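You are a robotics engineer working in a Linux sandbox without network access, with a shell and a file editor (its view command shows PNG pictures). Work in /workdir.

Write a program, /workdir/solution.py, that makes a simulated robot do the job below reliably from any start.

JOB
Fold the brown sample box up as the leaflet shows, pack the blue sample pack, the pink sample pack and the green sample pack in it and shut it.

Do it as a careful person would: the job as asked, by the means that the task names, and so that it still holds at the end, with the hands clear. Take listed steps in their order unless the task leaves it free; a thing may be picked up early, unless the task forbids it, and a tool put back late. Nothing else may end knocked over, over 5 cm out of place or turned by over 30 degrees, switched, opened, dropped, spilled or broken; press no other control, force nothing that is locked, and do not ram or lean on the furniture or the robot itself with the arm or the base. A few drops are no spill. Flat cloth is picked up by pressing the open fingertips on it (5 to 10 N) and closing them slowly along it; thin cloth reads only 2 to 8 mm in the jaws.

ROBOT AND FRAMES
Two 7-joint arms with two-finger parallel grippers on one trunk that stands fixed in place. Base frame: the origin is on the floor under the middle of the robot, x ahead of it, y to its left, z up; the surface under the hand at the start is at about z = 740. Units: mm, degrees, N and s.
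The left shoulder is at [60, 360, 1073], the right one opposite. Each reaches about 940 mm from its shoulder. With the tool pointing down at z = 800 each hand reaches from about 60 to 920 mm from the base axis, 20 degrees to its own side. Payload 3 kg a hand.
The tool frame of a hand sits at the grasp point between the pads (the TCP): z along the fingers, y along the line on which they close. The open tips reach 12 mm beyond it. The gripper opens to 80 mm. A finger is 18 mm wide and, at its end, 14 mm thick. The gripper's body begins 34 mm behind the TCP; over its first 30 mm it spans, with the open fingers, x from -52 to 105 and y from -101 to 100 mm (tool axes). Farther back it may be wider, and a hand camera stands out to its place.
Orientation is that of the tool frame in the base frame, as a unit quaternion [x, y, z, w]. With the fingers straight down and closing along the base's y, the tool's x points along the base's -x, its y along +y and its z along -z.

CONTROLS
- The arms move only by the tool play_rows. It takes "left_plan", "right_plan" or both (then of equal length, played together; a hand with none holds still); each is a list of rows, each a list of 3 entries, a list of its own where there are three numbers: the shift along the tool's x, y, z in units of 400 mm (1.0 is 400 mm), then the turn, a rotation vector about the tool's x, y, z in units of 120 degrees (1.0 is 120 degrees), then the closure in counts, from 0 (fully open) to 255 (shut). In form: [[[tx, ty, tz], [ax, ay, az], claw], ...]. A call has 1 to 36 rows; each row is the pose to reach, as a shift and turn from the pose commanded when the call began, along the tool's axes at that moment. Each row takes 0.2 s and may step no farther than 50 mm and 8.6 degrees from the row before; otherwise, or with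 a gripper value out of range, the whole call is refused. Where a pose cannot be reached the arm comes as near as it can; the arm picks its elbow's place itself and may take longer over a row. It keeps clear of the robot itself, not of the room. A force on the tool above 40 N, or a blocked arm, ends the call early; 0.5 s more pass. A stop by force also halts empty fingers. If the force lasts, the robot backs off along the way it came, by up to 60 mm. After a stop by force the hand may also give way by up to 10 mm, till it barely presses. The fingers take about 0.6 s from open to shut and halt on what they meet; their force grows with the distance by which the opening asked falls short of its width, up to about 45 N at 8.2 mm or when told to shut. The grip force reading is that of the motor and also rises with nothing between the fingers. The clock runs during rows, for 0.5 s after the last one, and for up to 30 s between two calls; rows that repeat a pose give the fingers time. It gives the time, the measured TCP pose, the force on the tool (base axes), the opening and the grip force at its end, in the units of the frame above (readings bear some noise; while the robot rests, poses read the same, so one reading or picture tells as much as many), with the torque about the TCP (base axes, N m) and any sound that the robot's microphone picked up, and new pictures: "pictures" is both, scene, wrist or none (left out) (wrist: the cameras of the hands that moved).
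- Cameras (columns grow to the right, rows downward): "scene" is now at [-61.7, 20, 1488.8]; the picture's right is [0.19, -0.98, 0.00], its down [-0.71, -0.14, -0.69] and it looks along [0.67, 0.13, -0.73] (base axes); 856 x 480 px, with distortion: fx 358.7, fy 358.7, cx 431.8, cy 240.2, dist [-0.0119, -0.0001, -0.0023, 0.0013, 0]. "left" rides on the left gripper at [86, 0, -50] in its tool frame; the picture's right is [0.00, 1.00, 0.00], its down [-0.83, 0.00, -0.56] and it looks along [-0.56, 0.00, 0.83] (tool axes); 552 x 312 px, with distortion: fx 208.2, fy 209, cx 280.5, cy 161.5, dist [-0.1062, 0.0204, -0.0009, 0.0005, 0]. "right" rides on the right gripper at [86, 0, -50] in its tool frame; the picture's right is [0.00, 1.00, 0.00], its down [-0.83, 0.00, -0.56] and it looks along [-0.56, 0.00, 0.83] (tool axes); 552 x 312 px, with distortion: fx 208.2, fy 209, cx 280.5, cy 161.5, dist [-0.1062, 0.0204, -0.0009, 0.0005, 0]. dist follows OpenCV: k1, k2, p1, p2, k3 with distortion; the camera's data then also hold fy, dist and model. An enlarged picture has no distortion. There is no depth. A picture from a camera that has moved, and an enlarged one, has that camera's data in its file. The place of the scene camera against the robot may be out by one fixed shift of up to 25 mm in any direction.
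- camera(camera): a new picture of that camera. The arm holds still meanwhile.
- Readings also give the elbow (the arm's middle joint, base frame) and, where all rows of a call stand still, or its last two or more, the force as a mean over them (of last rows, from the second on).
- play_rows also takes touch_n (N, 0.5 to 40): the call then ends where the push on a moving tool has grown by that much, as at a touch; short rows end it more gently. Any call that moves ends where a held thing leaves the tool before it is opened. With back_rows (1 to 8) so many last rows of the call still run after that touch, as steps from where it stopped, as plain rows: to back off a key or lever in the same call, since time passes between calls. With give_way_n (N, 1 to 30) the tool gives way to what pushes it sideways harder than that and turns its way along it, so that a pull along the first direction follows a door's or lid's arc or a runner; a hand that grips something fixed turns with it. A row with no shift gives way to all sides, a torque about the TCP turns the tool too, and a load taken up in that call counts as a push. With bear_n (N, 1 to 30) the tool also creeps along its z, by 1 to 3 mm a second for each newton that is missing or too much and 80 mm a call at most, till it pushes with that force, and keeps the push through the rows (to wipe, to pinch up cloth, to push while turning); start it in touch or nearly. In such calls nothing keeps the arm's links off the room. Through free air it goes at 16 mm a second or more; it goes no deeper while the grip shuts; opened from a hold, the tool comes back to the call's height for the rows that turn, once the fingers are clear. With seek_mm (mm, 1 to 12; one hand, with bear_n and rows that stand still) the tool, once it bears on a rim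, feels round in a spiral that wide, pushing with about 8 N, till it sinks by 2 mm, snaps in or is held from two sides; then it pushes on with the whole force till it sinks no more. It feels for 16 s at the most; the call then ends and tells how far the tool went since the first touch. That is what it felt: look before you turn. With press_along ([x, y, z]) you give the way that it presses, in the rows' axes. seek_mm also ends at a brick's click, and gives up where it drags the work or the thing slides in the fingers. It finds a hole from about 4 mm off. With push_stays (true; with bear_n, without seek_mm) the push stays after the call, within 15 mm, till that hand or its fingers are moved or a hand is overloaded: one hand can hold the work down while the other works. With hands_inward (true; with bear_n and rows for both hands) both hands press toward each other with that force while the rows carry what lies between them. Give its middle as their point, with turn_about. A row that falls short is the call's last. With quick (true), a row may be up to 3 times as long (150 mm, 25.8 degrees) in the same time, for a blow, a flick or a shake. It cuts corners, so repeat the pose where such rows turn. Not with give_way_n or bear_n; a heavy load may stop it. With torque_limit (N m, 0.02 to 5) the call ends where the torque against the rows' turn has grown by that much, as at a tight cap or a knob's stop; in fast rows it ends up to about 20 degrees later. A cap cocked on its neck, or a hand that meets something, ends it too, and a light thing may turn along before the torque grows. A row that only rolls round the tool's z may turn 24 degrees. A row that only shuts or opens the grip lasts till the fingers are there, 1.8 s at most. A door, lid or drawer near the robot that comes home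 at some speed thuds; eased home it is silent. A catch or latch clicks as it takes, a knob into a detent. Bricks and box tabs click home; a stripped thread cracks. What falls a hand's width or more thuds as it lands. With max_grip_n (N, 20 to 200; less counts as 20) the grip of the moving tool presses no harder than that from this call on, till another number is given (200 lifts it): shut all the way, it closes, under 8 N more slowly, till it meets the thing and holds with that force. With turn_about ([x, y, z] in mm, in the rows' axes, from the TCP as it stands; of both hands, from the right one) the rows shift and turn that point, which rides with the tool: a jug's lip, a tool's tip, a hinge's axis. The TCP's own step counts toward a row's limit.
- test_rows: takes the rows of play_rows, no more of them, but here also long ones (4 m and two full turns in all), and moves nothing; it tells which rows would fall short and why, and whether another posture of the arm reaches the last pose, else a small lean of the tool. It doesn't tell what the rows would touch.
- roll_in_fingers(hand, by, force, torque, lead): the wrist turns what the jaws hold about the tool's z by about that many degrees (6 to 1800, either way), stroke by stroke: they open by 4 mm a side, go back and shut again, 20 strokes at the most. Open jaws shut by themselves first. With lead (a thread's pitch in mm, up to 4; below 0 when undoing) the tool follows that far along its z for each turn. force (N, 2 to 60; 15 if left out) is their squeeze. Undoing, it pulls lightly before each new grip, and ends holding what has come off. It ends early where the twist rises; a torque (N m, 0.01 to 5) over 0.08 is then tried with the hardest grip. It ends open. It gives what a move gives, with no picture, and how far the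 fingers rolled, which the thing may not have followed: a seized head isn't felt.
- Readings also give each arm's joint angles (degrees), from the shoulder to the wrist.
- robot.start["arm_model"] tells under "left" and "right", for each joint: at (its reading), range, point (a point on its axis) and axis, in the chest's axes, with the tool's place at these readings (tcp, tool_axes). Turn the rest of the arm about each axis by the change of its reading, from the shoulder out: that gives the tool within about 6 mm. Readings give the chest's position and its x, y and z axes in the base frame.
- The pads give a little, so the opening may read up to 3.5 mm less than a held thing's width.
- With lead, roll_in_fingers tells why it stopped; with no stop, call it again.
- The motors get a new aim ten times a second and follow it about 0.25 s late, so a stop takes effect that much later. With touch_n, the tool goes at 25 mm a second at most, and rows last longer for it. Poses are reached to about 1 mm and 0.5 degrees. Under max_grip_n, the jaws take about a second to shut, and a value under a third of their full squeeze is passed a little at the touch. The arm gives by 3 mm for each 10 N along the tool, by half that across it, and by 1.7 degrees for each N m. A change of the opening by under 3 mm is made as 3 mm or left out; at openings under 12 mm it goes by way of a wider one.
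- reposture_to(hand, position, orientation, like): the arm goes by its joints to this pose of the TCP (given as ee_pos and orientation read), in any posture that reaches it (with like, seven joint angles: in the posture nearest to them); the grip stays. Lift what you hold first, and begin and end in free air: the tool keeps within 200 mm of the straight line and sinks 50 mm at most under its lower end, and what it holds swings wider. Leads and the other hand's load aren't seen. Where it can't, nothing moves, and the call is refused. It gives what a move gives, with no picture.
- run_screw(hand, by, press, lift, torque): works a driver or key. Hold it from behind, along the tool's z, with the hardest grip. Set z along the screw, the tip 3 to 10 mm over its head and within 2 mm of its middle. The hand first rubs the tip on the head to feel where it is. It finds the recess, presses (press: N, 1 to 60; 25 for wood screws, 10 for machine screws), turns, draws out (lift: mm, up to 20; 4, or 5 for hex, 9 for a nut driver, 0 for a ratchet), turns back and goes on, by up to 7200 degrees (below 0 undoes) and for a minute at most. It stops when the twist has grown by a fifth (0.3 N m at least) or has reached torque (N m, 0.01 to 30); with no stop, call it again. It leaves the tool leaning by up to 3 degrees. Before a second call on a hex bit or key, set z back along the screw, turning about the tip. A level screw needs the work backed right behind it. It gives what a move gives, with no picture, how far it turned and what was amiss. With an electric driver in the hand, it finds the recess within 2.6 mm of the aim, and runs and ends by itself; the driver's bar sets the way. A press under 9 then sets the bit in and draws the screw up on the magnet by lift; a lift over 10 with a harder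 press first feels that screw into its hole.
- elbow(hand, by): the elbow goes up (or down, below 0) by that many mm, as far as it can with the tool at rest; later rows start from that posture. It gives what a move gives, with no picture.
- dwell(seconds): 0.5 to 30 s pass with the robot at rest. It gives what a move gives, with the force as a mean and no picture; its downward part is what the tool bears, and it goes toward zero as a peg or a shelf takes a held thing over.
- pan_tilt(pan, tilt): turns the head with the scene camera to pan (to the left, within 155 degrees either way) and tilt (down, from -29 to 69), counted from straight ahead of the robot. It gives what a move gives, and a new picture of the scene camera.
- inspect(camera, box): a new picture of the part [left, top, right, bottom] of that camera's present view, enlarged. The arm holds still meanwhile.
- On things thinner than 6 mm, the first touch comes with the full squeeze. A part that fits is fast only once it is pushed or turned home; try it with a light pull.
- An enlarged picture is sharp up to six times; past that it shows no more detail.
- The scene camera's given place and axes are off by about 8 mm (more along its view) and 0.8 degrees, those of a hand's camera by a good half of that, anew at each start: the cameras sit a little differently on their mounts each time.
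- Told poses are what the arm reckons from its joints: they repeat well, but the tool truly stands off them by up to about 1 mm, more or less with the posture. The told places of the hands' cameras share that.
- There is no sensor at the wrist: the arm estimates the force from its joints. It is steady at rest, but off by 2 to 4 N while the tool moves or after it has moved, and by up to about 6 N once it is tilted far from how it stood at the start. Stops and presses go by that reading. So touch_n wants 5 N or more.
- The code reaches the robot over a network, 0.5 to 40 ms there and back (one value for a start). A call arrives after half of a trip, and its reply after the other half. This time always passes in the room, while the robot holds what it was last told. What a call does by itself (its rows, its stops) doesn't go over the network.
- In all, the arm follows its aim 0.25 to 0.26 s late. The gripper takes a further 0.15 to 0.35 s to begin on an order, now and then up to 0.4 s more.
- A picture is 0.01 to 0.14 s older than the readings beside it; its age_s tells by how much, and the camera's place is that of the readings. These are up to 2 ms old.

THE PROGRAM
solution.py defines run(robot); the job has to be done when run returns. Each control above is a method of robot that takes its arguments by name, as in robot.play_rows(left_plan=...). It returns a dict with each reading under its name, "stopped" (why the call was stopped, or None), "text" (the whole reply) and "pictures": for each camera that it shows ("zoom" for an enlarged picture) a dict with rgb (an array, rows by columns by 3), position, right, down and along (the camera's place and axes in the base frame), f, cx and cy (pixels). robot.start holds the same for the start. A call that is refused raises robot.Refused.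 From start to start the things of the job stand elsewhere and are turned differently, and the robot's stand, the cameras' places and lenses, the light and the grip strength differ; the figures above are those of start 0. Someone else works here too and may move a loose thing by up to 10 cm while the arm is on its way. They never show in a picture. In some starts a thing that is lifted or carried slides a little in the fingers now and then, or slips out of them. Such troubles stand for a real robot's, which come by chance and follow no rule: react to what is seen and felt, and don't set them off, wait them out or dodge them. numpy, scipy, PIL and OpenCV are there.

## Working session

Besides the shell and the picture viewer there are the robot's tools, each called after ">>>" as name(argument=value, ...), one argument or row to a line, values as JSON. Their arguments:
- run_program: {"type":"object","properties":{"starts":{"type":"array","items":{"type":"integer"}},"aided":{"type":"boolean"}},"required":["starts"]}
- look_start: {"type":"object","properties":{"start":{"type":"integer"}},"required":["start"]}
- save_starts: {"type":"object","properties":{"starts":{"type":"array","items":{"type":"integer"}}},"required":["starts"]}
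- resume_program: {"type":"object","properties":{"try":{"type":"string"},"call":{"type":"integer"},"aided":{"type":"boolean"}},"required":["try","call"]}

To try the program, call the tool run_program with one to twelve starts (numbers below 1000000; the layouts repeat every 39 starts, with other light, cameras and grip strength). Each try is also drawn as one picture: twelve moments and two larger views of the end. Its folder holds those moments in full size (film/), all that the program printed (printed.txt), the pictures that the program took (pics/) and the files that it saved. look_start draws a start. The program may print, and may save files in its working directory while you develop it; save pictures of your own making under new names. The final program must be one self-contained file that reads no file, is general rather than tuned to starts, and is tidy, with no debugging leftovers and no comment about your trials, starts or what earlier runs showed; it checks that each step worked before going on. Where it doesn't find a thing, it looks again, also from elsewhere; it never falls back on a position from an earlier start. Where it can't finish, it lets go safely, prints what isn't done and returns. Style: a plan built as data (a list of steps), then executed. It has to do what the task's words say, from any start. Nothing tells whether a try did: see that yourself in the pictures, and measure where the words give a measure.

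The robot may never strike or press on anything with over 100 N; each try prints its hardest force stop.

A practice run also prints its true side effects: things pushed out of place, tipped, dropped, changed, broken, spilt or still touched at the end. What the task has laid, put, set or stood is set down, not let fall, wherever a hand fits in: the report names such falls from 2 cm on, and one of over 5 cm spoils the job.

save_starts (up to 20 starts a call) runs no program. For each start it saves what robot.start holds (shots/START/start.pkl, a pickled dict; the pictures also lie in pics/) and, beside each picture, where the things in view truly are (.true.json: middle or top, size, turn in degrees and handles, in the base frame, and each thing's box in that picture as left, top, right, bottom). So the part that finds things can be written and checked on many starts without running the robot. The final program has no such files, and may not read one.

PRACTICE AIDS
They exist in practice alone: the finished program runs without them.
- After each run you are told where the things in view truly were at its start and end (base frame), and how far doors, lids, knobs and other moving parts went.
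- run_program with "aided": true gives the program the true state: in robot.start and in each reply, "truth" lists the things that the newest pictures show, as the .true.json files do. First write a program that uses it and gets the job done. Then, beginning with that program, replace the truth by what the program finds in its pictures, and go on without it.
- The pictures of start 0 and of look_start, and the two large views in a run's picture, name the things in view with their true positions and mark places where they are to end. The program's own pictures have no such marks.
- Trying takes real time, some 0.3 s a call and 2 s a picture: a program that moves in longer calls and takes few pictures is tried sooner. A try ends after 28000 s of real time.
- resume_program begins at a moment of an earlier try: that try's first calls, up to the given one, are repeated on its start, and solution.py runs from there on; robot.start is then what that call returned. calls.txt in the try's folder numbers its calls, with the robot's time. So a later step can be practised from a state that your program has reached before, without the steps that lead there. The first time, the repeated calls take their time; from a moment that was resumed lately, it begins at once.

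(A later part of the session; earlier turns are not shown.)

```bash
cd /workdir && sed -n 1,420p src/c_job.py
```

```text
# ------------------------------------------------------------------------- poses at the box

def pressing(box, spot, camera, lean=(0, 0), angle=0, height=CARD):
    """Shut fingers standing on the card at spot, the hand leaning toward lean by angle."""
    c, s = heading(angle)
    R = axes(-UP * c - vec(*lean, 0) * s, vec(*camera, 0))
    corners = np.array([R @ vec(a * HALF_PAD, b * FINGER, TIP) for a in (-1, 1) for b in (-1, 1)])
    lowest = corners[corners[:, 2] < corners[:, 2].min() + 0.5].mean(0)
    return Pose(box.to_base(vec(*spot, height) - lowest), box.R @ R, 0)


def across(box, point, lean, gap, camera, x=0):
    """Jaws that close in the box's y-z plane, their tips round point (y, z), leaning to the lid's end."""
    c, s = heading(lean)
    return box.tool(vec(x, *point), vec(0, -s, -c), vec(camera, 0, 0), gap)


def poking(box, point, lean, camera, corner):
    """Shut fingers with one long edge of their tips (corner: 1 front, -1 back) at point (y, z)."""
    c, s = heading(lean)
    front = vec(0, -c, s)
    return box.tool(vec(0, *point) - front * corner * HALF_PAD, vec(0, -s, -c), front * camera)


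def on_lid(wall, lid, along, out=CARD / 2):
    """(y, z) on the lid's outer face, for these angles of the back wall and the lid."""
    return (vec(END_Y, CARD / 2) + WALL * heading(wall) + along * heading(wall + lid)
            + out * heading(wall + lid - 90))


def on_flap(lid, flap, along, out=CARD / 2):
    return on_lid(90, lid, LID, 0) + along * heading(90 + lid + flap) + out * heading(lid + flap)


def on_inner_wall(wall, roll, along):
    """(y, z) on the inner wall's outer face, its two upper creases being bent by roll each."""
    reach = (WALL * heading(wall) + WALL_TOP * heading(wall + roll) + along * heading(wall + 2 * roll)
             + CARD / 2 * heading(wall + 2 * roll - 90))
    return vec(-END_Y - reach[0], CARD / 2 + reach[1])


# A panel that is swung up by the lifter while the other hand holds the card down at spot, leaning
# away by slant.  The lifter cants toward side so that one corner of its tips leads, and leans
# outward as the panel rises (lean: angles of the panel, leans at them).
Crease = namedtuple('Crease', 'lifter hinge outward length side cant lean spot away slant')
NEAR_LEAN, FAR_LEAN = ((40, 90), (0, 20)), ((70, 130), (0, 12))
LEFTWARD, RIGHTWARD = (0, -1), (0, 1)
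CREASES = {
    'near wing': Crease('left', (WING_X, 210), (1, 0), WING, LEFTWARD, 12, NEAR_LEAN, (-45, 272), RIGHTWARD, 12),
    'far wing': Crease('right', (-WING_X, 252), (-1, 0), WING, RIGHTWARD, 12, FAR_LEAN, (40, 210), LEFTWARD, 12),
    'flap': Crease('right', (0, END_Y + WALL + LID), (0, 1), FLAP, (1, 0), 10, ((40, 90), (0, 15)),
                   (0, 180), LEFTWARD, 12),
    'front wall': Crease('left', (0, -END_Y), (0, -1), WALL + WALL_TOP + INNER_WALL, (1, 0), 12, NEAR_LEAN,
                         (0, 35), RIGHTWARD, 0),
}


def facing_side(box):
    return 1 if box.R[0, 0] < 0 else -1


def side_crease(box, side):
    """How a side wall is raised where the blank lies, with each hand keeping to its own side."""
    facing, outward = side == facing_side(box), box.R[:, 0] * side
    lifter = 'left' if outward[1] > (-0.05 if facing else 0.05) else 'right'
    left = np.sign(box.R[1, 1])
    own = left if lifter == 'left' else -left
    shift = left * np.clip(reach('left', box.origin) - 700, 0, 35)
    spot = (-35 * side, shift - 20 * own)
    slant = np.clip((reach(other(lifter), box.to_base((*spot, 0))) - 735) / 2.8, 16, 30)
    return Crease(lifter, (side * SIDE_X, shift + 20 * own), (side, 0), WALL, (0, own), 12,
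                  NEAR_LEAN if facing else FAR_LEAN, spot, (0, -own), slant)


def holding(box, crease, wall=0):
    """A spot on the lid rises with the angle of the back wall."""
    camera = np.negative(crease.outward) if crease.slant else (-1, 0)
    rise = (crease.spot[1] - END_Y) * (heading(wall) - heading(0))
    return pressing(box, crease.spot, camera, crease.away, crease.slant).moved(box.R @ vec(0, *rise))


def within_reach(hand, pose):
    """Goes by the wrist, which stands about 205 mm behind the TCP."""
    return reach(hand, pose.p - pose.R[:, 2] * 205) < 770


class Swing:
    """Poses of a fingertip's corner in the plane in which a panel swings about its crease."""

    def __init__(self, box, crease):
        self.box, self.crease = box, crease
        self.hinge, self.out = vec(*crease.hinge, CARD / 2), vec(*crease.outward, 0)

    def at(self, point, lean=0):
        R = axes(-UP, self.out)
        side = np.sign(R[:, 1] @ vec(*self.crease.side, 0))
        R = turn(np.cross(UP, self.out), lean) @ R @ turn(UP, side * 20) @ turn((1, 0, 0), side * self.crease.cant)
        corner = self.hinge + self.out * point[0] + UP * point[1]
        return Pose(self.box.to_base(corner - R @ vec(-HALF_PAD, side * FINGER, TIP)), self.box.R @ R, 0)

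    def under(self, angle, short=0):
        """The point of the panel's outer face that lies short of its free edge by so much."""
        return (self.crease.length - short) * heading(angle) + CARD / 2 * heading(angle - 90)

    def pressed(self, arms):
        """How far the panel holds the lifter back from its aim; a mm is about 2.5 N."""
        return arms.given(self.crease.lifter) @ self.box.R @ self.out

    def pushing(self, angle, bite):
        lean, depth = np.interp(angle, *self.crease.lean), 13
        if angle > 90 - lean:
            return self.at(self.under(angle, depth) + bite * heading(angle + 90), lean)
        point = self.under(angle) - vec(bite, 0) - depth * heading(90 - lean)
        return self.at((point[0], max(point[1], 1.5)), lean)


# ---------------------------------------------------------------------------------- the job

class Job:
    def __init__(self, robot):
        self.arms = Arms(robot)
        self.eyes = Eyes(self.arms)
        self.station = self.berth = None       # where the box is folded, and where it is packed
        self.trouble = ''                      # what went wrong in the last attempt

    # ---- common moves

    def approach(self, goals, height=110):
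        """Brings the hands to the box and makes sure that it still is where it was seen."""
        self.arms.travel(goals, height)
        if not self.eyes.box_in_place():
            raise Trouble('the box has been moved')

    def hold_down(self, hand, pose, force):
        free, self.arms.holder = self.arms.force(hand), hand
        self.arms.go(hand, pose.raised(-force / 3), step=4)
        self.arms.bear(hand, force, free)

    # ---- making room

    def choose_station(self):
        """Within easy reach, with room for the hands behind the box and for the packs to its left."""
        edge, y, (xs, ys) = self.eyes.edge, min(-40, self.eyes.left - 345), self.eyes.obstacles.T
        behind = xs[(ys > y - 330) & (ys < y + 80)].min(initial=MAP_X.max())
        self.station = Frame(np.clip(min(570, behind - 255), edge + 80, edge + 190), y, 180)
        self.berth = Frame(max(self.station.x, edge + 115), y, 180)

    def blank_route(self):
        """Places of the blank on its way; one that lies the wrong way round swings over the front edge."""
        box, route = self.eyes.box, []
        if abs(wrap(box.yaw - 180)) > 75:
            yaws = sweep(wrap(box.yaw), 180, 90)
            route = [Frame(self.eyes.edge + 125, min(box.y, -200), yaw) for yaw in yaws]
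        return route + [self.station]

    def work_zone(self):
        outline = [(s * x, y, 0) for s in (-1, 1) for x, y in ((140, -137), (90, -184), (140, 265), (80, 322))]
        stops = [self.eyes.box] + self.blank_route()
        points = [a.toward(b, k).to_base(outline) for a, b in zip(stops, stops[1:]) for k in np.linspace(0, 1, 6)]
        points.append(self.station.to_base([(40, -205, 0), (-40, -205, 0), (155, -145, 0), (-155, -145, 0)]))
        return np.concatenate(points)

    def packs_in_the_way(self, margin=8):
        zone = self.work_zone()
        return [c for c, pack in self.eyes.packs.items() if clearance(footprint(pack), zone) < margin]

    def free_spot(self, colour):
        """The nearest place for this pack outside the work zone where all packs can still be gripped."""
        def cost(spot):
            return np.linalg.norm(spot.origin - eyes.packs[colour].origin) + 80 * (spot.yaw == 0)

        eyes, zone = self.eyes, self.work_zone()
        others = [pack for c, pack in eyes.packs.items() if c != colour]
        spots = [Pack(x, y, yaw) for yaw in (0, 90) for x in np.arange(eyes.edge + 45, eyes.edge + 350, 15)
                 for y in np.arange(self.station.y + 170, eyes.left - 40, 12)]
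        for spot in sorted(spots, key=cost):
            if (in_upright_reach(spot.origin, 25) and clearance(footprint(spot), zone) > 14
                    and all(clearance(a(spot), b(pack)) > 6 for pack in others
                            for a, b in ((footprint, footprint), (jaws_round, footprint), (footprint, jaws_round)))):
                return spot
        raise Trouble(f'there is no free place for the {colour} pack')

    def lay_aside(self, colour):
        spot = self.free_spot(colour)
        self.pick(colour)
        self.put(colour, spot)

    def clear_packs(self):
        self.lay_aside(min(self.packs_in_the_way(), key=lambda c: reach('left', self.eyes.packs[c].origin)))

    def first_side_in_reach(self):
        box = self.eyes.box
        crease = side_crease(box, facing_side(box))
        return ('out of reach' not in self.trouble
                and within_reach(other(crease.lifter), holding(box, crease))
                and within_reach(crease.lifter, Swing(box, crease).at((crease.length, 0)))
                and within_reach(crease.lifter, Swing(box, crease).pushing(142, 2)))

    def drag_blank(self):
        """Shut fingers press lightly on the flat blank and take it along, though not all the way."""
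        arms, box = self.arms, self.eyes.box
        way = vec(max(self.station.x, self.eyes.edge + 150), self.station.y, TABLE) - box.origin
        way *= min(105 / np.linalg.norm(way), 1.5)
        start = pressing(Frame(*(box.origin - way / 4)[:2], 0), (0, 0), RIGHT_OF_ROBOT)
        self.approach({'right': start.raised(8)})
        self.hold_down('right', start, 5)
        arms.go('right', arms.aim['right'].moved(way), step=3, bear_n=5)
        arms.go('right', start.moved(way).raised(25), step=8)

    def slide_box(self, route):
        """Takes the box by a raised side wall and slides it along the route."""
        def pinch(place, gap):
            wall = vec(side * heading(angle)[0], 0, heading(angle)[1])
            return place.tool(vec(side * SIDE_X, 0, CARD / 2) + wall * 26, -wall, vec(0, camera, 0), gap)

        arms, place = self.arms, self.eyes.box
        side = max((1, -1), key=lambda s: self.eyes.angles[panel(s, 'side')] + 10 * s)
        angle, camera = self.eyes.angles[panel(side, 'side')], 0
        for goal in route:
            best = np.sign(place.toward(goal, 0.5).R[:2, 1] @ RIGHT_OF_ROBOT)
            if best != camera:
                if camera:
                    arms.grip('right', 30)
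                    arms.go('right', arms.aim['right'].raised(40))
                come = arms.travel if camera else self.approach
                camera = best
                come({'right': pinch(place, 30).raised(40)}, 80)
                arms.go('right', pinch(place, 30), step=15)
                arms.grip('right', 0)
            arms.go('right', *[pinch(place.toward(goal, s), 0).raised(1) for s in np.linspace(0, 1, 15)[1:]], step=15)
            place = goal
        arms.grip('right', 30)
        arms.go('right', arms.aim['right'].raised(50))

    # ---- folding

    def holder_arc(self, crease):
        """The way on which the holder lays the raised lid on the table; the tray tips up meanwhile."""
        return [holding(self.eyes.box, crease, a).raised(6) for a in sweep(self.eyes.angles['back wall'] + 16, 0, 6)]

    def close_in(self, crease, pose):
        """Brings the holder just over its spot, and the lifter to pose."""
        holder = self.arms.holder = other(crease.lifter)
        if self.folded(10, 'back wall'):
            arc = self.holder_arc(crease)
            self.approach({holder: arc[0]})
            self.arms.go(holder, *arc, step=15)
            self.arms.travel({crease.lifter: pose})
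        else:
            self.approach({holder: holding(self.eyes.box, crease).raised(6), crease.lifter: pose})

    def raise_edge(self, swing, top):
        """Holds the card down, presses a fingertip's corner against the panel's cut edge and lifts it."""
        def felt_level(point, height):
            """How much higher than thought a surface lies that the fingertip has come to rest on."""
            return arms.measured(lifter).p[2] - swing.at((point, height - CARD / 2)).p[2]

        arms, crease = self.arms, swing.crease
        lifter, holder, hold, start = crease.lifter, other(crease.lifter), holding(swing.box, crease), crease.length + 6
        overhang = self.eyes.edge - swing.box.to_base(swing.hinge + swing.out * crease.length)[0]
        self.close_in(crease, swing.at((start, 4)))
        free = arms.force(holder)
        if abs(overhang) < 18:
            # By the table's edge the fingertip has to pass just over the table: it feels the card's height.
            spot = crease.length - 34
            arms.go(lifter, *[swing.at(point) for point in ((start, 18), (spot, 18), (spot, 4))], step=20)
            arms.go(lifter, swing.at((spot, -0.5)), step=3)
            swing.hinge[2] += felt_level(spot, CARD)
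            arms.go(lifter, *[swing.at(point) for point in ((spot, 18), (start, 18), (start, 4))], step=20)
        low = -CARD / 2 + (-1.5 if overhang >= 18 else 0.5 if overhang > -18 else -2)
        arms.move({holder: [hold.raised(-7)], lifter: [swing.at((start, low))]}, step=3)
        arms.bear(holder, 23, free)
        if overhang <= -18:
            # On the table it slides along just touching.
            swing.hinge[2] += felt_level(start, 0)
            arms.go(lifter, *[swing.at((start - way, -CARD / 2 - 0.7)) for way in (0, 2, 4, 6)])
            low = -CARD / 2 - 0.7 - np.clip(felt_level(start, 0) - 0.3, 0, 1.5)
        for bite in (6, 8.5, 11, 13.5):
            arms.go(lifter, swing.at((crease.length - bite, low)), step=2)
            if swing.pressed(arms) > 4:
                break
        if swing.pressed(arms) < 2:
            raise Trouble('the fingertip has missed the edge')
        swing.hinge += swing.out * (swing.pressed(arms) + 0.7 - bite)
        arms.go(lifter, *[swing.at(swing.under(a, 7) + vec(0, low + CARD / 2 + min(a / 3, 2))) for a in sweep(3, top, 3)])

    def crease(self, name, top, dwell=4):
        """Bends a panel over to the angle top, from where it springs back part of the way."""
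        arms, box, angle = self.arms, self.eyes.box, self.eyes.angles[name]
        crease = CREASES.get(name) or side_crease(box, 1 if name == 'near side' else -1)
        lifter, holder, swing, hold = crease.lifter, other(crease.lifter), Swing(box, crease), holding(box, crease)
        first = max(15, angle - 12)
        if angle < 18:
            self.raise_edge(swing, 60)
            if swing.pressed(arms) < 1.2:
                raise Trouble('the fingertip has slipped off the edge')
            height = swing.under(first)[1]
            arms.go(lifter, swing.at(swing.under(45) + vec(10, 4)), swing.at((crease.length + 8, height)),
                    swing.at((crease.length + 5, 1.5)), step=10)
        else:
            self.close_in(crease, swing.pushing(first, -6))
            self.hold_down(holder, hold, 22)
        arms.go(lifter, *[swing.pushing(a, np.interp(a, (60, 120), (6, 2))) for a in sweep(first, top, 5)])
        arms.wait(dwell)
        back = [swing.pushing(a, 0) for a in np.linspace(top, top * 0.5, 6)]
        arms.go(lifter, *back, back[-1].raised(50))
        if self.folded(10, 'back wall'):
            arms.park(lifter)
            arms.go(holder, *self.holder_arc(crease)[::-1], step=15)
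        else:
            arms.go(holder, hold.raised(70))

    def fold_ears(self, end, enough):
        """Pinches each ear of the front (end -1) or back (1) and rolls it in about its crease."""
        def pinch(side, angle, gap, up=0):
            c, s = heading(self.eyes.angles[panel(side, 'side')] + 3)
            wall, inward = vec(side * c, 0, s), vec(-side * s, 0, c)
            ear = vec(0, end, 0) * heading(angle)[0] + inward * heading(angle)[1]
            return box.tool(vec(side * SIDE_X, end * EAR_Y, CARD / 2) + wall * (26 + up) + ear * 30, -wall, ear, gap)

        arms, box, hand = self.arms, self.eyes.box, 'left' if end < 0 else 'right'
        hold = pressing(box, (0, 190 if end < 0 else -160), (0, -end), (0, -end), 10)
        ears = {side: self.eyes.angles[panel(side, 'front ear' if end < 0 else 'back ear')] for side in (-1, 1)}
        for k, side in enumerate(side for side in ears if ears[side] < enough):
            start = ears[side]
            if k == 0:
                self.approach({other(hand): hold.raised(6), hand: pinch(side, start, 30, 35)})
                self.hold_down(other(hand), hold, 20)
                arms.go(hand, pinch(side, start, 30), step=15)
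            else:
                arms.travel({hand: pinch(side, start, 30)}, 90)
            arms.grip(hand, 0)
            arms.go(hand, *[pinch(side, a, 0) for a in sweep(start, 150, 7.9)[1:]])
            arms.wait(4)
            arms.go(hand, *[pinch(side, a, 0) for a in sweep(150, 90, 7.9)[1:]])
            arms.go(hand, *[pinch(side, 90, 20)] * 3, pinch(side, 90, 20, 50))
        arms.go(other(hand), hold.raised(70))

    def press_back_ears(self, enough):
        """Pushes the back ears further in, so that they stay clear of the back wall."""
        def push(side, angle, off=0):
            c, s = heading(angle)
            point = (vec(side * SIDE_X, EAR_Y) + 40 * vec(-side * s, c) + (CARD / 2 + off) * vec(side * c, s)
                     + vec(-side * FINGER, HALF_PAD))
            return box.tool(vec(*point, 25), -UP, vec(0, 1, 0))

        arms, box = self.arms, self.eyes.box
        hold = pressing(box, (0, -55), (0, -1), (0, -1), 10)
        ears = {side: self.eyes.angles[panel(side, 'back ear')] for side in (-1, 1)}
        for k, side in enumerate(side for side in ears if ears[side] < enough):
            start = push(side, ears[side], 10)
            if k == 0:
                self.approach({'left': hold.raised(6), 'right': start.raised(35)})
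                self.hold_down('left', hold, 20)
            arms.travel({'right': start}, 80)
            arms.go('right', *[push(side, a) for a in sweep(ears[side], 163, 5)])
            arms.go('right', *[push(side, a) for a in sweep(160, 70, 10)])
        arms.move({'left': [hold.raised(80)], 'right': [arms.aim['right'].raised(60)]})

    def lift_front_wall(self):
        arms, box = self.arms, self.eyes.box
        self.raise_edge(Swing(box, CREASES['front wall']), 66)
        arms.go('left', arms.aim['left'].moved(box.R @ vec(0, -75, 5)), step=15)
        arms.go('right', arms.aim['right'].raised(85))

    def roll_front_wall(self):
        """The leading finger raises the front wall and rolls the inner wall over; the palm seats its tabs."""
        def jaws(point, lean, gap, share=0):
            """Point lies at the leading (share 1) or trailing (-1) pad, or between them."""
            return across(box, point - share * gap / 2 * heading(lean), -lean, gap, 1, x=-45)

        def leading_back(point, lean):
            return jaws(point - FINGER * heading(lean), lean, 44, 1)

        def side_grip(gap, down=0):
            c, s = heading(87)
            wall = vec(c, 0, s)
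            return box.tool(vec(SIDE_X, 50, CARD / 2) + wall * (24 - down),
                            -wall * heading(15)[0] - vec(0, heading(15)[1], 0), vec(0, 1, 0), gap)

        arms, box = self.arms, self.eyes.box
        start = min(self.eyes.angles['front wall'], 60)
        if self.eyes.angles['wall top'] < 25:
            path = [leading_back(on_inner_wall(start, 0, INNER_WALL) - vec(14, 12), 0)]
            path += [leading_back(on_inner_wall(a, 0, INNER_WALL) - vec(0, 12), 0) for a in sweep(start, 60, 10)]
            course = [(68, 3, 5), (78, 5, 10), (91, 7, 20)] + [(92, roll, 20) for roll in (12, 17, 22, 27, 33)]
            path += [leading_back(on_inner_wall(wall, roll, 37 + roll / 5), lean) for wall, roll, lean in course]
            path += [jaws(on_inner_wall(91, roll, 36), 20, 44, 1) for roll in (38, 43, 47)]
        else:
            outer_face = [vec(-END_Y - 2, 0) + 41 * heading(180 - a) for a in sweep(start - 14, 90, 8)]
            path = [jaws(point, 20, 70, -1) for point in outer_face]
            path += [jaws(outer_face[-1], 20, gap, -1) for gap in (62, 53, 44, 44)]
        path += [jaws(vec(-83.5, z), lean, gap, -1) for z, lean, gap in (
            (35, 17, 44), (33, 13, 44), (31, 10, 41), (28, 7, 37), (26, 5, 33), (24, 2, 29), (23, 0, 25),
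            (22, 0, 21), (21, 0, 17), (21, 0, 13))]
        self.approach({'right': side_grip(30).raised(40), 'left': path[0].raised(50)}, 150)
        arms.move({'right': [side_grip(30)], 'left': path[:1]}, step=15)
        arms.grip('right', 0)
        free, arms.holder = arms.force('left'), 'right'
        arms.go('right', side_grip(0, 3))
        arms.go('left', *path[1:], step=8)
        # Where the tabs scrape on the floor, a firm squeeze lifts them.  After that the jaws only
        # guide the inner wall: squeezed, it could not slide down.
        upright = partial(jaws, vec(-78.3, 20), 0)
        arms.go('left', *[upright(8.5)] * 4)
        for _ in range(4):
            if arms.width('left') < 10.3:
                break
            for gap in (0, 20, 8.5):
                arms.go('left', *[upright(gap)] * 4)
        clicks = arms.clicks
        arms.go('left', jaws(vec(-78.3, 4), 0, 8.5), step=4)
        arms.bear('left', 26, free)
        for _ in range(2):
            if arms.clicks < clicks + 2:
                arms.go('left', *[arms.aim['left']] * 18, bear_n=30)
        arms.go('left', *[arms.aim['left'].opened(16)] * 18, bear_n=30)
        arms.go('left', arms.aim['left'].raised(17), step=3)
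        arms.grip('left', 40)
        arms.go('left', arms.aim['left'].raised(65), step=15)
```

```bash
cd /workdir && sed -n 420,810p src/c_job.py
```

```text
        arms.go('left', arms.aim['left'].raised(65), step=15)
        arms.grip('right', 30)
        arms.go('right', arms.aim['right'].moved(box.R @ vec(0, 40, 70)))

    def seat_front_wall(self):
        arms, box = self.arms, self.eyes.box
        top = across(box, (-EAR_Y, WALL + CARD), 0, 0, 1, x=-10)
        self.approach({'left': top.raised(10)})
        self.hold_down('left', top, 27)
        arms.go('left', top.raised(25), step=5)

    def raise_back_wall(self):
        """The tray is tipped a little, so that a finger gets under the lid and swings it up."""
        def pinch(tip, gap, up=0):
            point = vec(-END_Y, 0) + 3.4 * heading(tip) + (28 + up) * heading(tip + 90)
            return across(box, point, -tip, gap, -1)

        def finger(point):
            """The camera has to be on top, which takes the wrist near the end of its range."""
            pose = poking(box, point, 40, 1, 1)
            return pose._replace(R=pose.R @ turn(UP, -13))

        def push(angle):
            return finger(on_lid(angle, 0, 135, 3))

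        arms, box = self.arms, self.eyes.box
        self.approach({'left': pinch(0, 30).raised(40), 'right': finger((365, 18))})
        arms.go('left', pinch(0, 30), step=15)
        arms.grip('left', 0)
        arms.holder = 'left'
        arms.go('left', pinch(10, 0, 1))
        arms.go('right', finger((262, 18)), step=10)
        arms.go('left', pinch(0, 0))
        arms.go('right', *[push(a) for a in sweep(8, 95, 6.5)], step=20)
        arms.wait(3)
        arms.go('right', *[push(a) for a in sweep(90, 30, 12)], finger((370, 110)), step=30)
        arms.grip('left', 30)
        arms.go('left', pinch(0, 30, 60))

    # ---- packing

    def obstacles(self, colour, height):
        """The panels and the other packs that rise more than so far over this pack's underside."""
        eyes = self.eyes
        bodies = solids(placed_panels(eyes.box, eyes.angles))
        bodies += [pack.corners() for c, pack in eyes.packs.items() if c != colour]
        return [body for body in bodies if body[:, 2].max() > TABLE + eyes.packs[colour].underside + height]

    def room_for_jaws(self, colour, shift=0):
        """Further up, where the walls can meet them, the fingers are thicker than at their tips."""
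        jaws = jaws_round(self.eyes.packs[colour]) + shift
        return min([np.inf] + [clearance(jaws, body) - thicker for height, thicker in ((GRIP_HEIGHT, 0), (35, 12))
                               for body in self.obstacles(colour, height)])

    def drag_pack(self, colour, shift):
        """A fingertip rests lightly on the pack and takes it along; the hand leans where it has to."""
        arms, pack = self.arms, self.eyes.packs[colour]
        camera, lean, angle = (-1, 0), (0, 0), 0
        if not in_upright_reach(pack.origin):
            lean = unit(SHOULDER['left'] - pack.origin[:2]) * np.sign(reach('left', pack.origin) - np.mean(UPRIGHT_REACH))
            camera, angle = -lean, 35
        touch = pressing(Frame(pack.x, pack.y, 0), 6 * unit(shift)[:2], camera, lean, angle, pack.underside + PACK[2])
        arms.travel({'left': touch.raised(10)})
        if not arms.feel('left', touch.raised(-4), 5):
            raise Trouble(f'the {colour} pack is not where it was seen')
        arms.go('left', arms.aim['left'].raised(-1.5))
        arms.go('left', arms.aim['left'].moved(shift), step=5)
        arms.go('left', arms.aim['left'].raised(10), step=4)
        arms.go('left', arms.aim['left'].raised(50))

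    def draw_clear(self, colour):
        """Drags the pack by the shortest free way to where an upright hand has room to grip it."""
        def will_do(shift):
            swept = np.concatenate([footprint(pack) + shift * share for share in (0.2, 1)])
            return (in_upright_reach(pack.origin + shift, 30) and self.eyes.on_table(pack.origin + shift, 45)
                    and self.room_for_jaws(colour, shift) > 4
                    and all(clearance(swept, body) > min(clearance(footprint(pack), body), 4) - 1 for body in bodies))

        pack, bodies = self.eyes.packs[colour], self.obstacles(colour, 1)
        shifts = (vec(*heading(bearing), 0) * way for way in range(15, 220, 10) for bearing in range(0, 360, 10))
        shift = next(filter(will_do, shifts), None)
        if shift is None:
            raise Trouble(f'the {colour} pack is hemmed in')
        self.drag_pack(colour, shift)
        self.arms.park()
        self.eyes.look()

    def hover_over(self, colour):
        """Comes down over the pack, and follows it if it is moved meanwhile."""
        pack, height = self.eyes.packs[colour], 70
        for _ in range(6):
            self.arms.travel({'left': grasp(pack, 60).raised(height)}, 0)
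            last, pack = pack, self.eyes.pack_below('left', colour)
            steady = np.linalg.norm(pack.origin - last.origin) < (15 if height == 70 else 5)
            if steady and height < 70:
                return pack
            height = 45 if steady else 70
        raise Trouble(f'the {colour} pack does not keep still')

    def pick(self, colour):
        if not in_upright_reach(self.eyes.packs[colour].origin):
            self.draw_clear(colour)
        arms, pack = self.arms, self.hover_over(colour)
        if self.room_for_jaws(colour) < -1:
            self.draw_clear(colour)
            pack = self.hover_over(colour)
        pose = grasp(pack, np.clip(50 + 2 * self.room_for_jaws(colour), 48, 62))
        arms.go('left', pose.raised(45), pose.raised(18), step=20)
        if arms.feel('left', pose, 8):
            raise Trouble(f'the fingers met something beside the {colour} pack')
        arms.grip('left', 0, max_grip_n=25)
        self.check_grip(colour)

    def check_grip(self, colour):
        if abs(self.arms.width('left') - PACK[1]) > 6:
            raise Trouble(f'the {colour} pack is not in the fingers')

    def carry(self, goal, sag):
        """Takes the held pack to above goal, just over the other packs and, near the box, over its walls."""
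        tray, poses = self.eyes.box.to_base([(x, y, 0) for x in (-140, 140) for y in (-85, 320)]), []
        for pose in self.arms.crossing('left', goal, goal.p[2], 16):
            height = sag + np.interp(clearance(pose.p[None], tray), (62, 100), (WALL + 13, PACK[2] + 8))
            poses.append(pose._replace(p=vec(*pose.p[:2], TABLE + height + GRIP_HEIGHT + TIP)))
        self.arms.go('left', *poses)

    def lower(self, colour, place):
        """Brings the held pack down at place; tells whether it got there.  One that leant is pressed level."""
        arms, pose, sag = self.arms, grasp(place, 0), self.eyes.packs[colour].underside
        self.carry(pose, sag)
        self.check_grip(colour)
        held = self.eyes.pack_in_hand('left', colour)
        pose = pose.moved(-pose.R[:, 0] * (pose.R[:, 0] @ (held.origin - arms.measured('left').p)))
        arms.go('left', pose._replace(p=vec(*pose.p[:2], arms.aim['left'].p[2])))
        arms.feel('left', pose.raised(-2), 7)
        if sag > 2 * CARD and (arms.measured('left').p - pose.p)[2] > 5:
            arms.feel('left', pose.raised(-2), 14)
        return (arms.measured('left').p - pose.p)[2] < 14

    def put(self, colour, place):
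        """Sets the held pack down at place or, if something is in the way there, back where it was."""
        arms, arrived = self.arms, self.lower(colour, place)
        if not arrived:
            self.lower(colour, self.eyes.packs[colour])
        arms.grip('left', PACK[1] + 4.5, max_grip_n=200)
        arms.go('left', arms.aim['left'].raised(25), step=8)
        arms.go('left', arms.aim['left'].raised(45))
        if not arrived:
            raise Trouble(f'the {colour} pack met something on its way down')

    def pack(self, colour, x):
        self.pick(colour)
        box = self.eyes.box
        self.put(colour, Pack(*box.to_base((x, 4, 0))[:2], box.yaw + 90, CARD))

    def push_packs_over(self):
        """Slides the first two packs toward the far side, which leaves room for the third."""
        def finger(x):
            return box.tool(vec(x + HALF_PAD, y, 9), -UP, vec(1, 0, 0))

        box = self.eyes.box
        x, y, _ = self.place_of('pink')
        self.approach({'left': finger(x + PACK[1] / 2 + 7).raised(55)})
        if self.arms.feel('left', finger(x + PACK[1] / 2 + 7), 8):
            raise Trouble('the fingers met something beside the pink pack')
        self.arms.go('left', finger(2), step=5)
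        self.arms.go('left', finger(9), finger(9).raised(70), step=20)

    def packs_under_the_wings(self):
        return [colour for colour in COLOURS if abs(self.place_of(colour)[0]) > 56]

    def centre_pack(self):
        colour = self.packs_under_the_wings()[0]
        x = self.place_of(colour)[0]
        self.drag_pack(colour, self.eyes.box.R @ vec(np.sign(x) * 48 - x, 0, 0))

    # ---- shutting

    def shut_lid(self):
        """The right hand swings the lid over while the left one guides the flap in."""
        def push(wall, lid, lean, along):
            return poking(box, on_lid(wall, lid, along), lean, -1, 1 if wall + lid < 180 - lean else -1)

        def straddle(lid, gap=60):
            """One finger behind the back wall, the other one on the lid."""
            behind = vec(END_Y + 1, 39)
            offset, along = on_lid(90, lid, 0) - behind, heading(90 + lid)
            reach_on = -offset @ along + np.sqrt((offset @ along) ** 2 - offset @ offset + gap ** 2)
            chord = offset + reach_on * along
            return across(box, behind + chord / 2, np.degrees(np.arctan2(chord[1], -chord[0])), gap, -1)

        def spread(along, lean, gap):
            """The leading finger keeps the lid bent over while the other one passes above the crease."""
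            return across(box, on_lid(90, 48, along) + (FINGER + gap / 2) * heading(-lean), lean, gap, -1)

        def guide(lid, flap, out=CARD / 2):
            return poking(box, on_flap(lid, flap, 23, out), -20, 1, -1)

        arms, box, wall, bent = self.arms, self.eyes.box, self.eyes.angles['back wall'], self.eyes.angles['lid']
        if bent < 30:
            swing = [push(a, 0, 40, 130) for a in sweep(wall - 8, 90, 10)]
            swing += [push(90, lid, 45, 130 - lid) for lid in (10, 20, 30)]
            start = push(wall - 18, 0, 40, 135)
        else:
            # A lid that is bent already is pushed low down, or its wings would catch on the ears.
            swing = [push(a, bent + 6, 46, 32) for a in sweep(wall, 90, 8)]
            start = swing[0].moved(box.R @ vec(0, 35, 0))
        hold = poking(box, (-83, 51), -40, 1, -0.6)
        self.approach({'left': hold.raised(8), 'right': start}, 220)
        self.hold_down('left', hold.raised(1), 10)
        arms.go('right', *swing, push(90, 45, 45, 85), step=25)
        arms.go('right', across(box, on_lid(90, 45, 75), 45, 0, -1))
        course = ((89, 36, 30), (89, 28, 60), (80, 28, 76), (66, 28, 76), (66, 38, 76), (66, 45, 70))
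        arms.go('right', *[spread(*c) for c in course], straddle(50), step=10)
        arms.go('left', hold.raised(10), poking(box, (-130, 75), -40, 1, -1), poking(box, (-130, 190), -20, 1, -1))
        arms.go('left', guide(50, 55, 20), guide(50, 62), step=20)
        course = ((55, 75), (62, 88), (68, 99), (74, 100), (79, 99))
        arms.move({'left': [guide(*c) for c in course], 'right': [straddle(c[0]) for c in course]}, step=6)
        arms.go('right', straddle(82), straddle(85), step=4)
        arms.go('left', poking(box, (-120, 90), -20, 1, -1))
        arms.go('right', *[straddle(lid) for lid in (90, 93, 96)], step=4)
        arms.park('left')
        off = straddle(92)
        arms.go('right', off.moved(-off.R[:, 2] * 8), off.moved(-off.R[:, 2] * 80), step=8)

    # ---- checks

    def folded(self, least, *names):
        return all(self.eyes.angles[name] >= least for name in names)

    def is_shut(self):
        return self.eyes.angles['back wall'] + self.eyes.angles['lid'] > 175

    def place_of(self, colour):
        return self.eyes.box.to_local(self.eyes.packs[colour].origin)

    def off_the_tray(self, colour):
        return clearance(footprint(self.eyes.packs[colour]), footprint(self.eyes.box, 2 * SIDE_X, 2 * END_Y)) > 12

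    def packed(self, colour, most):
        """The pack lies square in the tray, on the near side of those packed before it and short of x = most."""
        least = max([-75] + [self.place_of(c)[0] + PACK[1] - 7 for c in COLOURS[:COLOURS.index(colour)]])
        (x, y, _), askew = self.place_of(colour), wrap(self.eyes.packs[colour].yaw - self.eyes.box.yaw - 90, 180)
        return least < x < most and abs(y - 4) < 17 and abs(askew) < 12


RIGHT_OF_ROBOT = (0, -1)
GRIP_HEIGHT = 7.5             # of the fingertips over the underside of a gripped pack
UPRIGHT_REACH = (320, 775)    # from the shoulder, for a hand that points straight down at the table


def panel(side, name):
    return ('near ' if side > 0 else 'far ') + name


def reach(hand, point):
    return np.linalg.norm(point[:2] - SHOULDER[hand])


def in_upright_reach(point, margin=0):
    return UPRIGHT_REACH[0] + margin < reach('left', point) < UPRIGHT_REACH[1] - margin


def footprint(frame, length=PACK[0], width=PACK[1]):
    return frame.to_base([(a * length / 2, b * width / 2, 0) for a in (-1, 1) for b in (-1, 1)])


def jaws_round(pack):
    """The footprint of jaws that stand open 8 mm to either side of the pack."""
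    return footprint(pack, 2 * HALF_PAD, PACK[1] + 2 * (8 + FINGER))


def grasp(pack, gap):
    camera = 1 if abs(wrap(pack.yaw - 80)) < 90 else -1
    return pack.tool(vec(0, 0, pack.underside + GRIP_HEIGHT), -UP, vec(camera, 0, 0), gap)


# --------------------------------------------------------------------------------- the plan

# A step is done when its check holds; act(attempt) is tried until then, at most tries times.  Its
# shapes are angles at which it may leave panels; those that all of them name are measured after it.
# Its needs are steps that set right whatever has been disturbed since.
Step = namedtuple('Step', 'what act check shapes tries needs', defaults=[(), 4, ()])

LATCHED = {'front wall': 90, 'wall top': 87, 'inner wall': 93, 'near side': 89, 'far side': 89,
           'near front ear': 90, 'far front ear': 90}
CURLED = {'front wall': 51, 'wall top': 42, 'inner wall': 63}
LID_SHAPES = [{'back wall': wall, 'lid': lid, 'flap': flap} for wall, lid, flap in ((88, 93, 87), (48, 40, 58), (46, 22, 54))]


def make_plan(job):
    eyes = job.eyes

    def fold(what, act, names, usual, least):
        return Step(what, act, partial(job.folded, least, *names), [dict.fromkeys(names, usual)], 5)

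    def crease(name, top, usual, least, dwell=4):
        def act(attempt):
            job.crease(name, top + min(4 * attempt, 11) * (eyes.angles[name] > 0.8 * usual), dwell)
        return fold(f'fold the {name} up', act, [name], usual, least)._replace(tries=8)

    def pack(colour, x, most, *needs):
        aside = Step(f'take the {colour} pack out again', lambda k: job.lay_aside(colour), partial(job.off_the_tray, colour))
        return Step(f'pack the {colour} pack', lambda k: job.pack(colour, x), partial(job.packed, colour, most),
                    tries=8, needs=(aside, *needs))

    def clear(margin):
        return Step('clear the packs off the work place', lambda k: job.clear_packs(),
                    lambda: not job.packs_in_the_way(margin), tries=10)

    def slide(what, route, distance, angle):
        return Step(what, lambda k: job.slide_box(route()), lambda: eyes.box.near(route()[-1], distance, angle))

    def needing(needs, *steps):
        return [step._replace(needs=(*needs, *step.needs)) for step in steps]

    first, second = (panel(side * facing_side(eyes.box), 'side') for side in (1, -1))
    front_ears, back_ears = ([panel(side, f'{end} ear') for side in (1, -1)] for end in ('front', 'back'))
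    blue = pack('blue', -36, -29)
    room = Step('make room for the green pack', lambda k: job.push_packs_over(), lambda: job.place_of('pink')[0] < -14)
    nearer = Step('bring the blank within reach', lambda k: job.drag_blank(), job.first_side_in_reach, tries=6)
    return [
        clear(8),
        *needing([clear(0), nearer], crease(first, 142, 78, 70)),
        *needing([clear(0)], slide('lay the blank square', job.blank_route, 10, 2.5)),
        *needing(
            [clear(-5), slide('put the blank back', job.blank_route, 30, 6)],
            crease(second, 142, 78, 70),
            fold('fold the front ears in', lambda k: job.fold_ears(-1, 68), front_ears, 80, 68),
            fold('fold the back ears in', lambda k: job.fold_ears(1, 60), back_ears, 80, 60),
            fold('lift the front wall', lambda k: job.lift_front_wall(), ['front wall'], 21, 14),
            Step('roll the inner wall over', lambda k: job.roll_front_wall(), partial(job.folded, 80, 'front wall'),
                 [LATCHED, CURLED]),
            Step('click the tabs in', lambda k: job.seat_front_wall(), lambda: job.arms.clicks >= 2, tries=2),
            fold('press the back ears in', lambda k: job.press_back_ears(84), back_ears, 88, 84),
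            fold('raise the back wall', lambda k: job.raise_back_wall(), ['back wall'], 36, 25),
            crease('near wing', 161, 89, 84),
            crease('far wing', 160, 89, 84),
            crease('flap', 102, 54, 45, 0.5)),
        slide('set the tray well on the table', lambda: [job.berth], 15, 4),
        *needing(
            [slide('put the tray back', lambda: [job.berth], 30, 6)],
            blue,
            pack('pink', 26, 40, blue),
            room,
            pack('green', 42, 75, room),
            Step('leave room for the wings', lambda k: job.centre_pack(), lambda: not job.packs_under_the_wings()),
            Step('shut the lid', lambda k: job.shut_lid(), job.is_shut, LID_SHAPES, 6)),
    ]


def carry_out(job, step):
    for attempt in range(step.tries):
        if step.check():
            return True
        for need in step.needs:
            carry_out(job, need)
        try:
            step.act(attempt)
            job.arms.park()
            job.trouble = ''
        except Trouble as trouble:
            job.trouble = str(trouble)
            print(f'{step.what}: {trouble}')
            job.arms.let_go()
        job.eyes.look(step.shapes)
    return step.check()


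def run(robot):
    job = Job(robot)
    plan = []
    try:
        for hand in HANDS:
            job.arms.settle(hand)
        job.eyes.survey()
        job.choose_station()
        plan = make_plan(job)
        while plan and carry_out(job, plan[0]):
            plan.pop(0)
    except Trouble as trouble:
        print(trouble)
    if plan:
        print('Not done:', '; '.join(step.what for step in plan))
```

>>> resume_program(
  try="081_start540",
  call=164,
  aided=true,
)

```text
start 540: the program ran to its end; ended at 579 s after 112 calls; force stops 0; side effects: none; picture: runs/085_start540/film.png
truly, at the start (base frame, mm): brown sample box middle [549.0, -33.0, 741.0], turned 145.0 degrees; blue sample pack middle [435.0, 219.0, 749.0], turned 145.0 degrees; brown sample box inside top [548.0, -34.0, 743.0], turned 145.0 degrees; pink sample pack middle [607.0, 288.0, 749.0], turned -156.0 degrees; green sample pack middle [726.0, 190.0, 749.0], turned -84.0 degrees; brown sample box back wall middle [488.0, -120.0, 741.0], turned to -0.0 degrees (shut 90.0, open 0.0); brown sample box right side middle [454.0, 33.0, 741.0], turned to 0.0 degrees (shut 90.0, open 0.0); brown sample box right back ear middle [394.0, -53.0, 741.0], turned to 0.0 degrees (shut 90.0, open 0.0); brown sample box front wall middle [609.0, 54.0, 741.0], turned to -0.0 degrees (shut 90.0, open 0.0); brown sample box right front ear middle [515.0, 121.0, 741.0], turned to -0.0 degrees (shut 90.0, open 0.0); brown sample box lid middle [431.0, -202.0, 741.0], turned to 0.0 degrees (shut 90.0, open 0.0); brown sample box left side middle [644.0, -99.0, 741.0], turned to 0.0 degrees (shut 90.0, open 0.0); brown sample box right lid wing middle [343.0, -144.0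, 741.0], turned to 0.0 degrees (shut 90.0, open 0.0); brown sample box left back ear middle [583.0, -185.0, 741.0], turned to 0.0 degrees (shut 90.0, open 0.0); brown sample box wall top middle [625.0, 76.0, 741.0], turned to -0.0 degrees (shut 90.0, open 0.0); brown sample box inner wall middle [640.0, 98.0, 741.0], turned to 0.0 degrees (shut 90.0, open 0.0)
truly, at the end (base frame, mm): brown sample box middle [502.0, -41.0, 741.0], turned 178.0 degrees; blue sample pack middle [435.0, 219.0, 749.0], turned 145.0 degrees; brown sample box inside top [502.0, -43.0, 743.0], turned 178.0 degrees; pink sample pack middle [607.0, 288.0, 749.0], turned -156.0 degrees; green sample pack middle [726.0, 190.0, 749.0], turned -84.0 degrees; brown sample box lid flap middle [493.0, -294.0, 864.0], turned to 52.9 degrees (shut 90.0, open 0.0); brown sample box lid middle [495.0, -231.0, 801.0], turned to 16.9 degrees (shut 90.0, open 0.0); brown sample box right lid wing middle [410.0, -220.0, 817.0], turned to 94.5 degrees (shut 90.0, open 0.0); brown sample box left lid wing middle [582.0, -226.0, 817.0], turned to 91.8 degrees (shut 90.0, open 0.0); brown sample box back wall middle [498.0, -146.0, 749.0], turned to 18.2 degrees (shut 90.0, open 0.0); brown sample box right back ear middle [434.0, -119.0, 766.0], turned to 85.7 degrees (shut 90.0, open 0.0); brown sample box left back ear middle [564.0, -123.0, 766.0], turned to 86.5 degrees (shut 90.0, open 0.0)
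truly, parts that move: brown sample box back wall turns from 90 (shut) to 0 (open) degrees: -0 at the start, -0.9 to 23.8 on the way, 18.2 at the end; brown sample box right side turns from 90 (shut) to 0 (open) degrees: 0 at the start, 0 to 137.8 on the way, 88.6 at the end; brown sample box right back ear turns from 90 (shut) to 0 (open) degrees: 0 at the start, -6.7 to 164.7 on the way, 85.7 at the end; brown sample box front wall turns from 90 (shut) to 0 (open) degrees: -0 at the start, -0.6 to 90.5 on the way, 89.6 at the end; brown sample box right front ear turns from 90 (shut) to 0 (open) degrees: -0 at the start, -6.8 to 137.7 on the way, 89.6 at the end; brown sample box lid turns from 90 (shut) to 0 (open) degrees: 0 at the start, -0.7 to 49.7 on the way, 16.9 at the end; brown sample box left side turns from 90 (shut) to 0 (open) degrees: 0 at the start, 0 to 138.6 on the way, 88.6 at the end; brown sample box right lid wing turns from 90 (shut) to 0 (open) degrees: 0 at the start, 0 to 158.7 on the way, 94.5 at the end
fold the flap up: the fingertip has slipped off the edge
Not done: pack the blue pack; pack the pink pack; make room for the green pack; pack the green pack; leave room for the wings; shut the lid
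```

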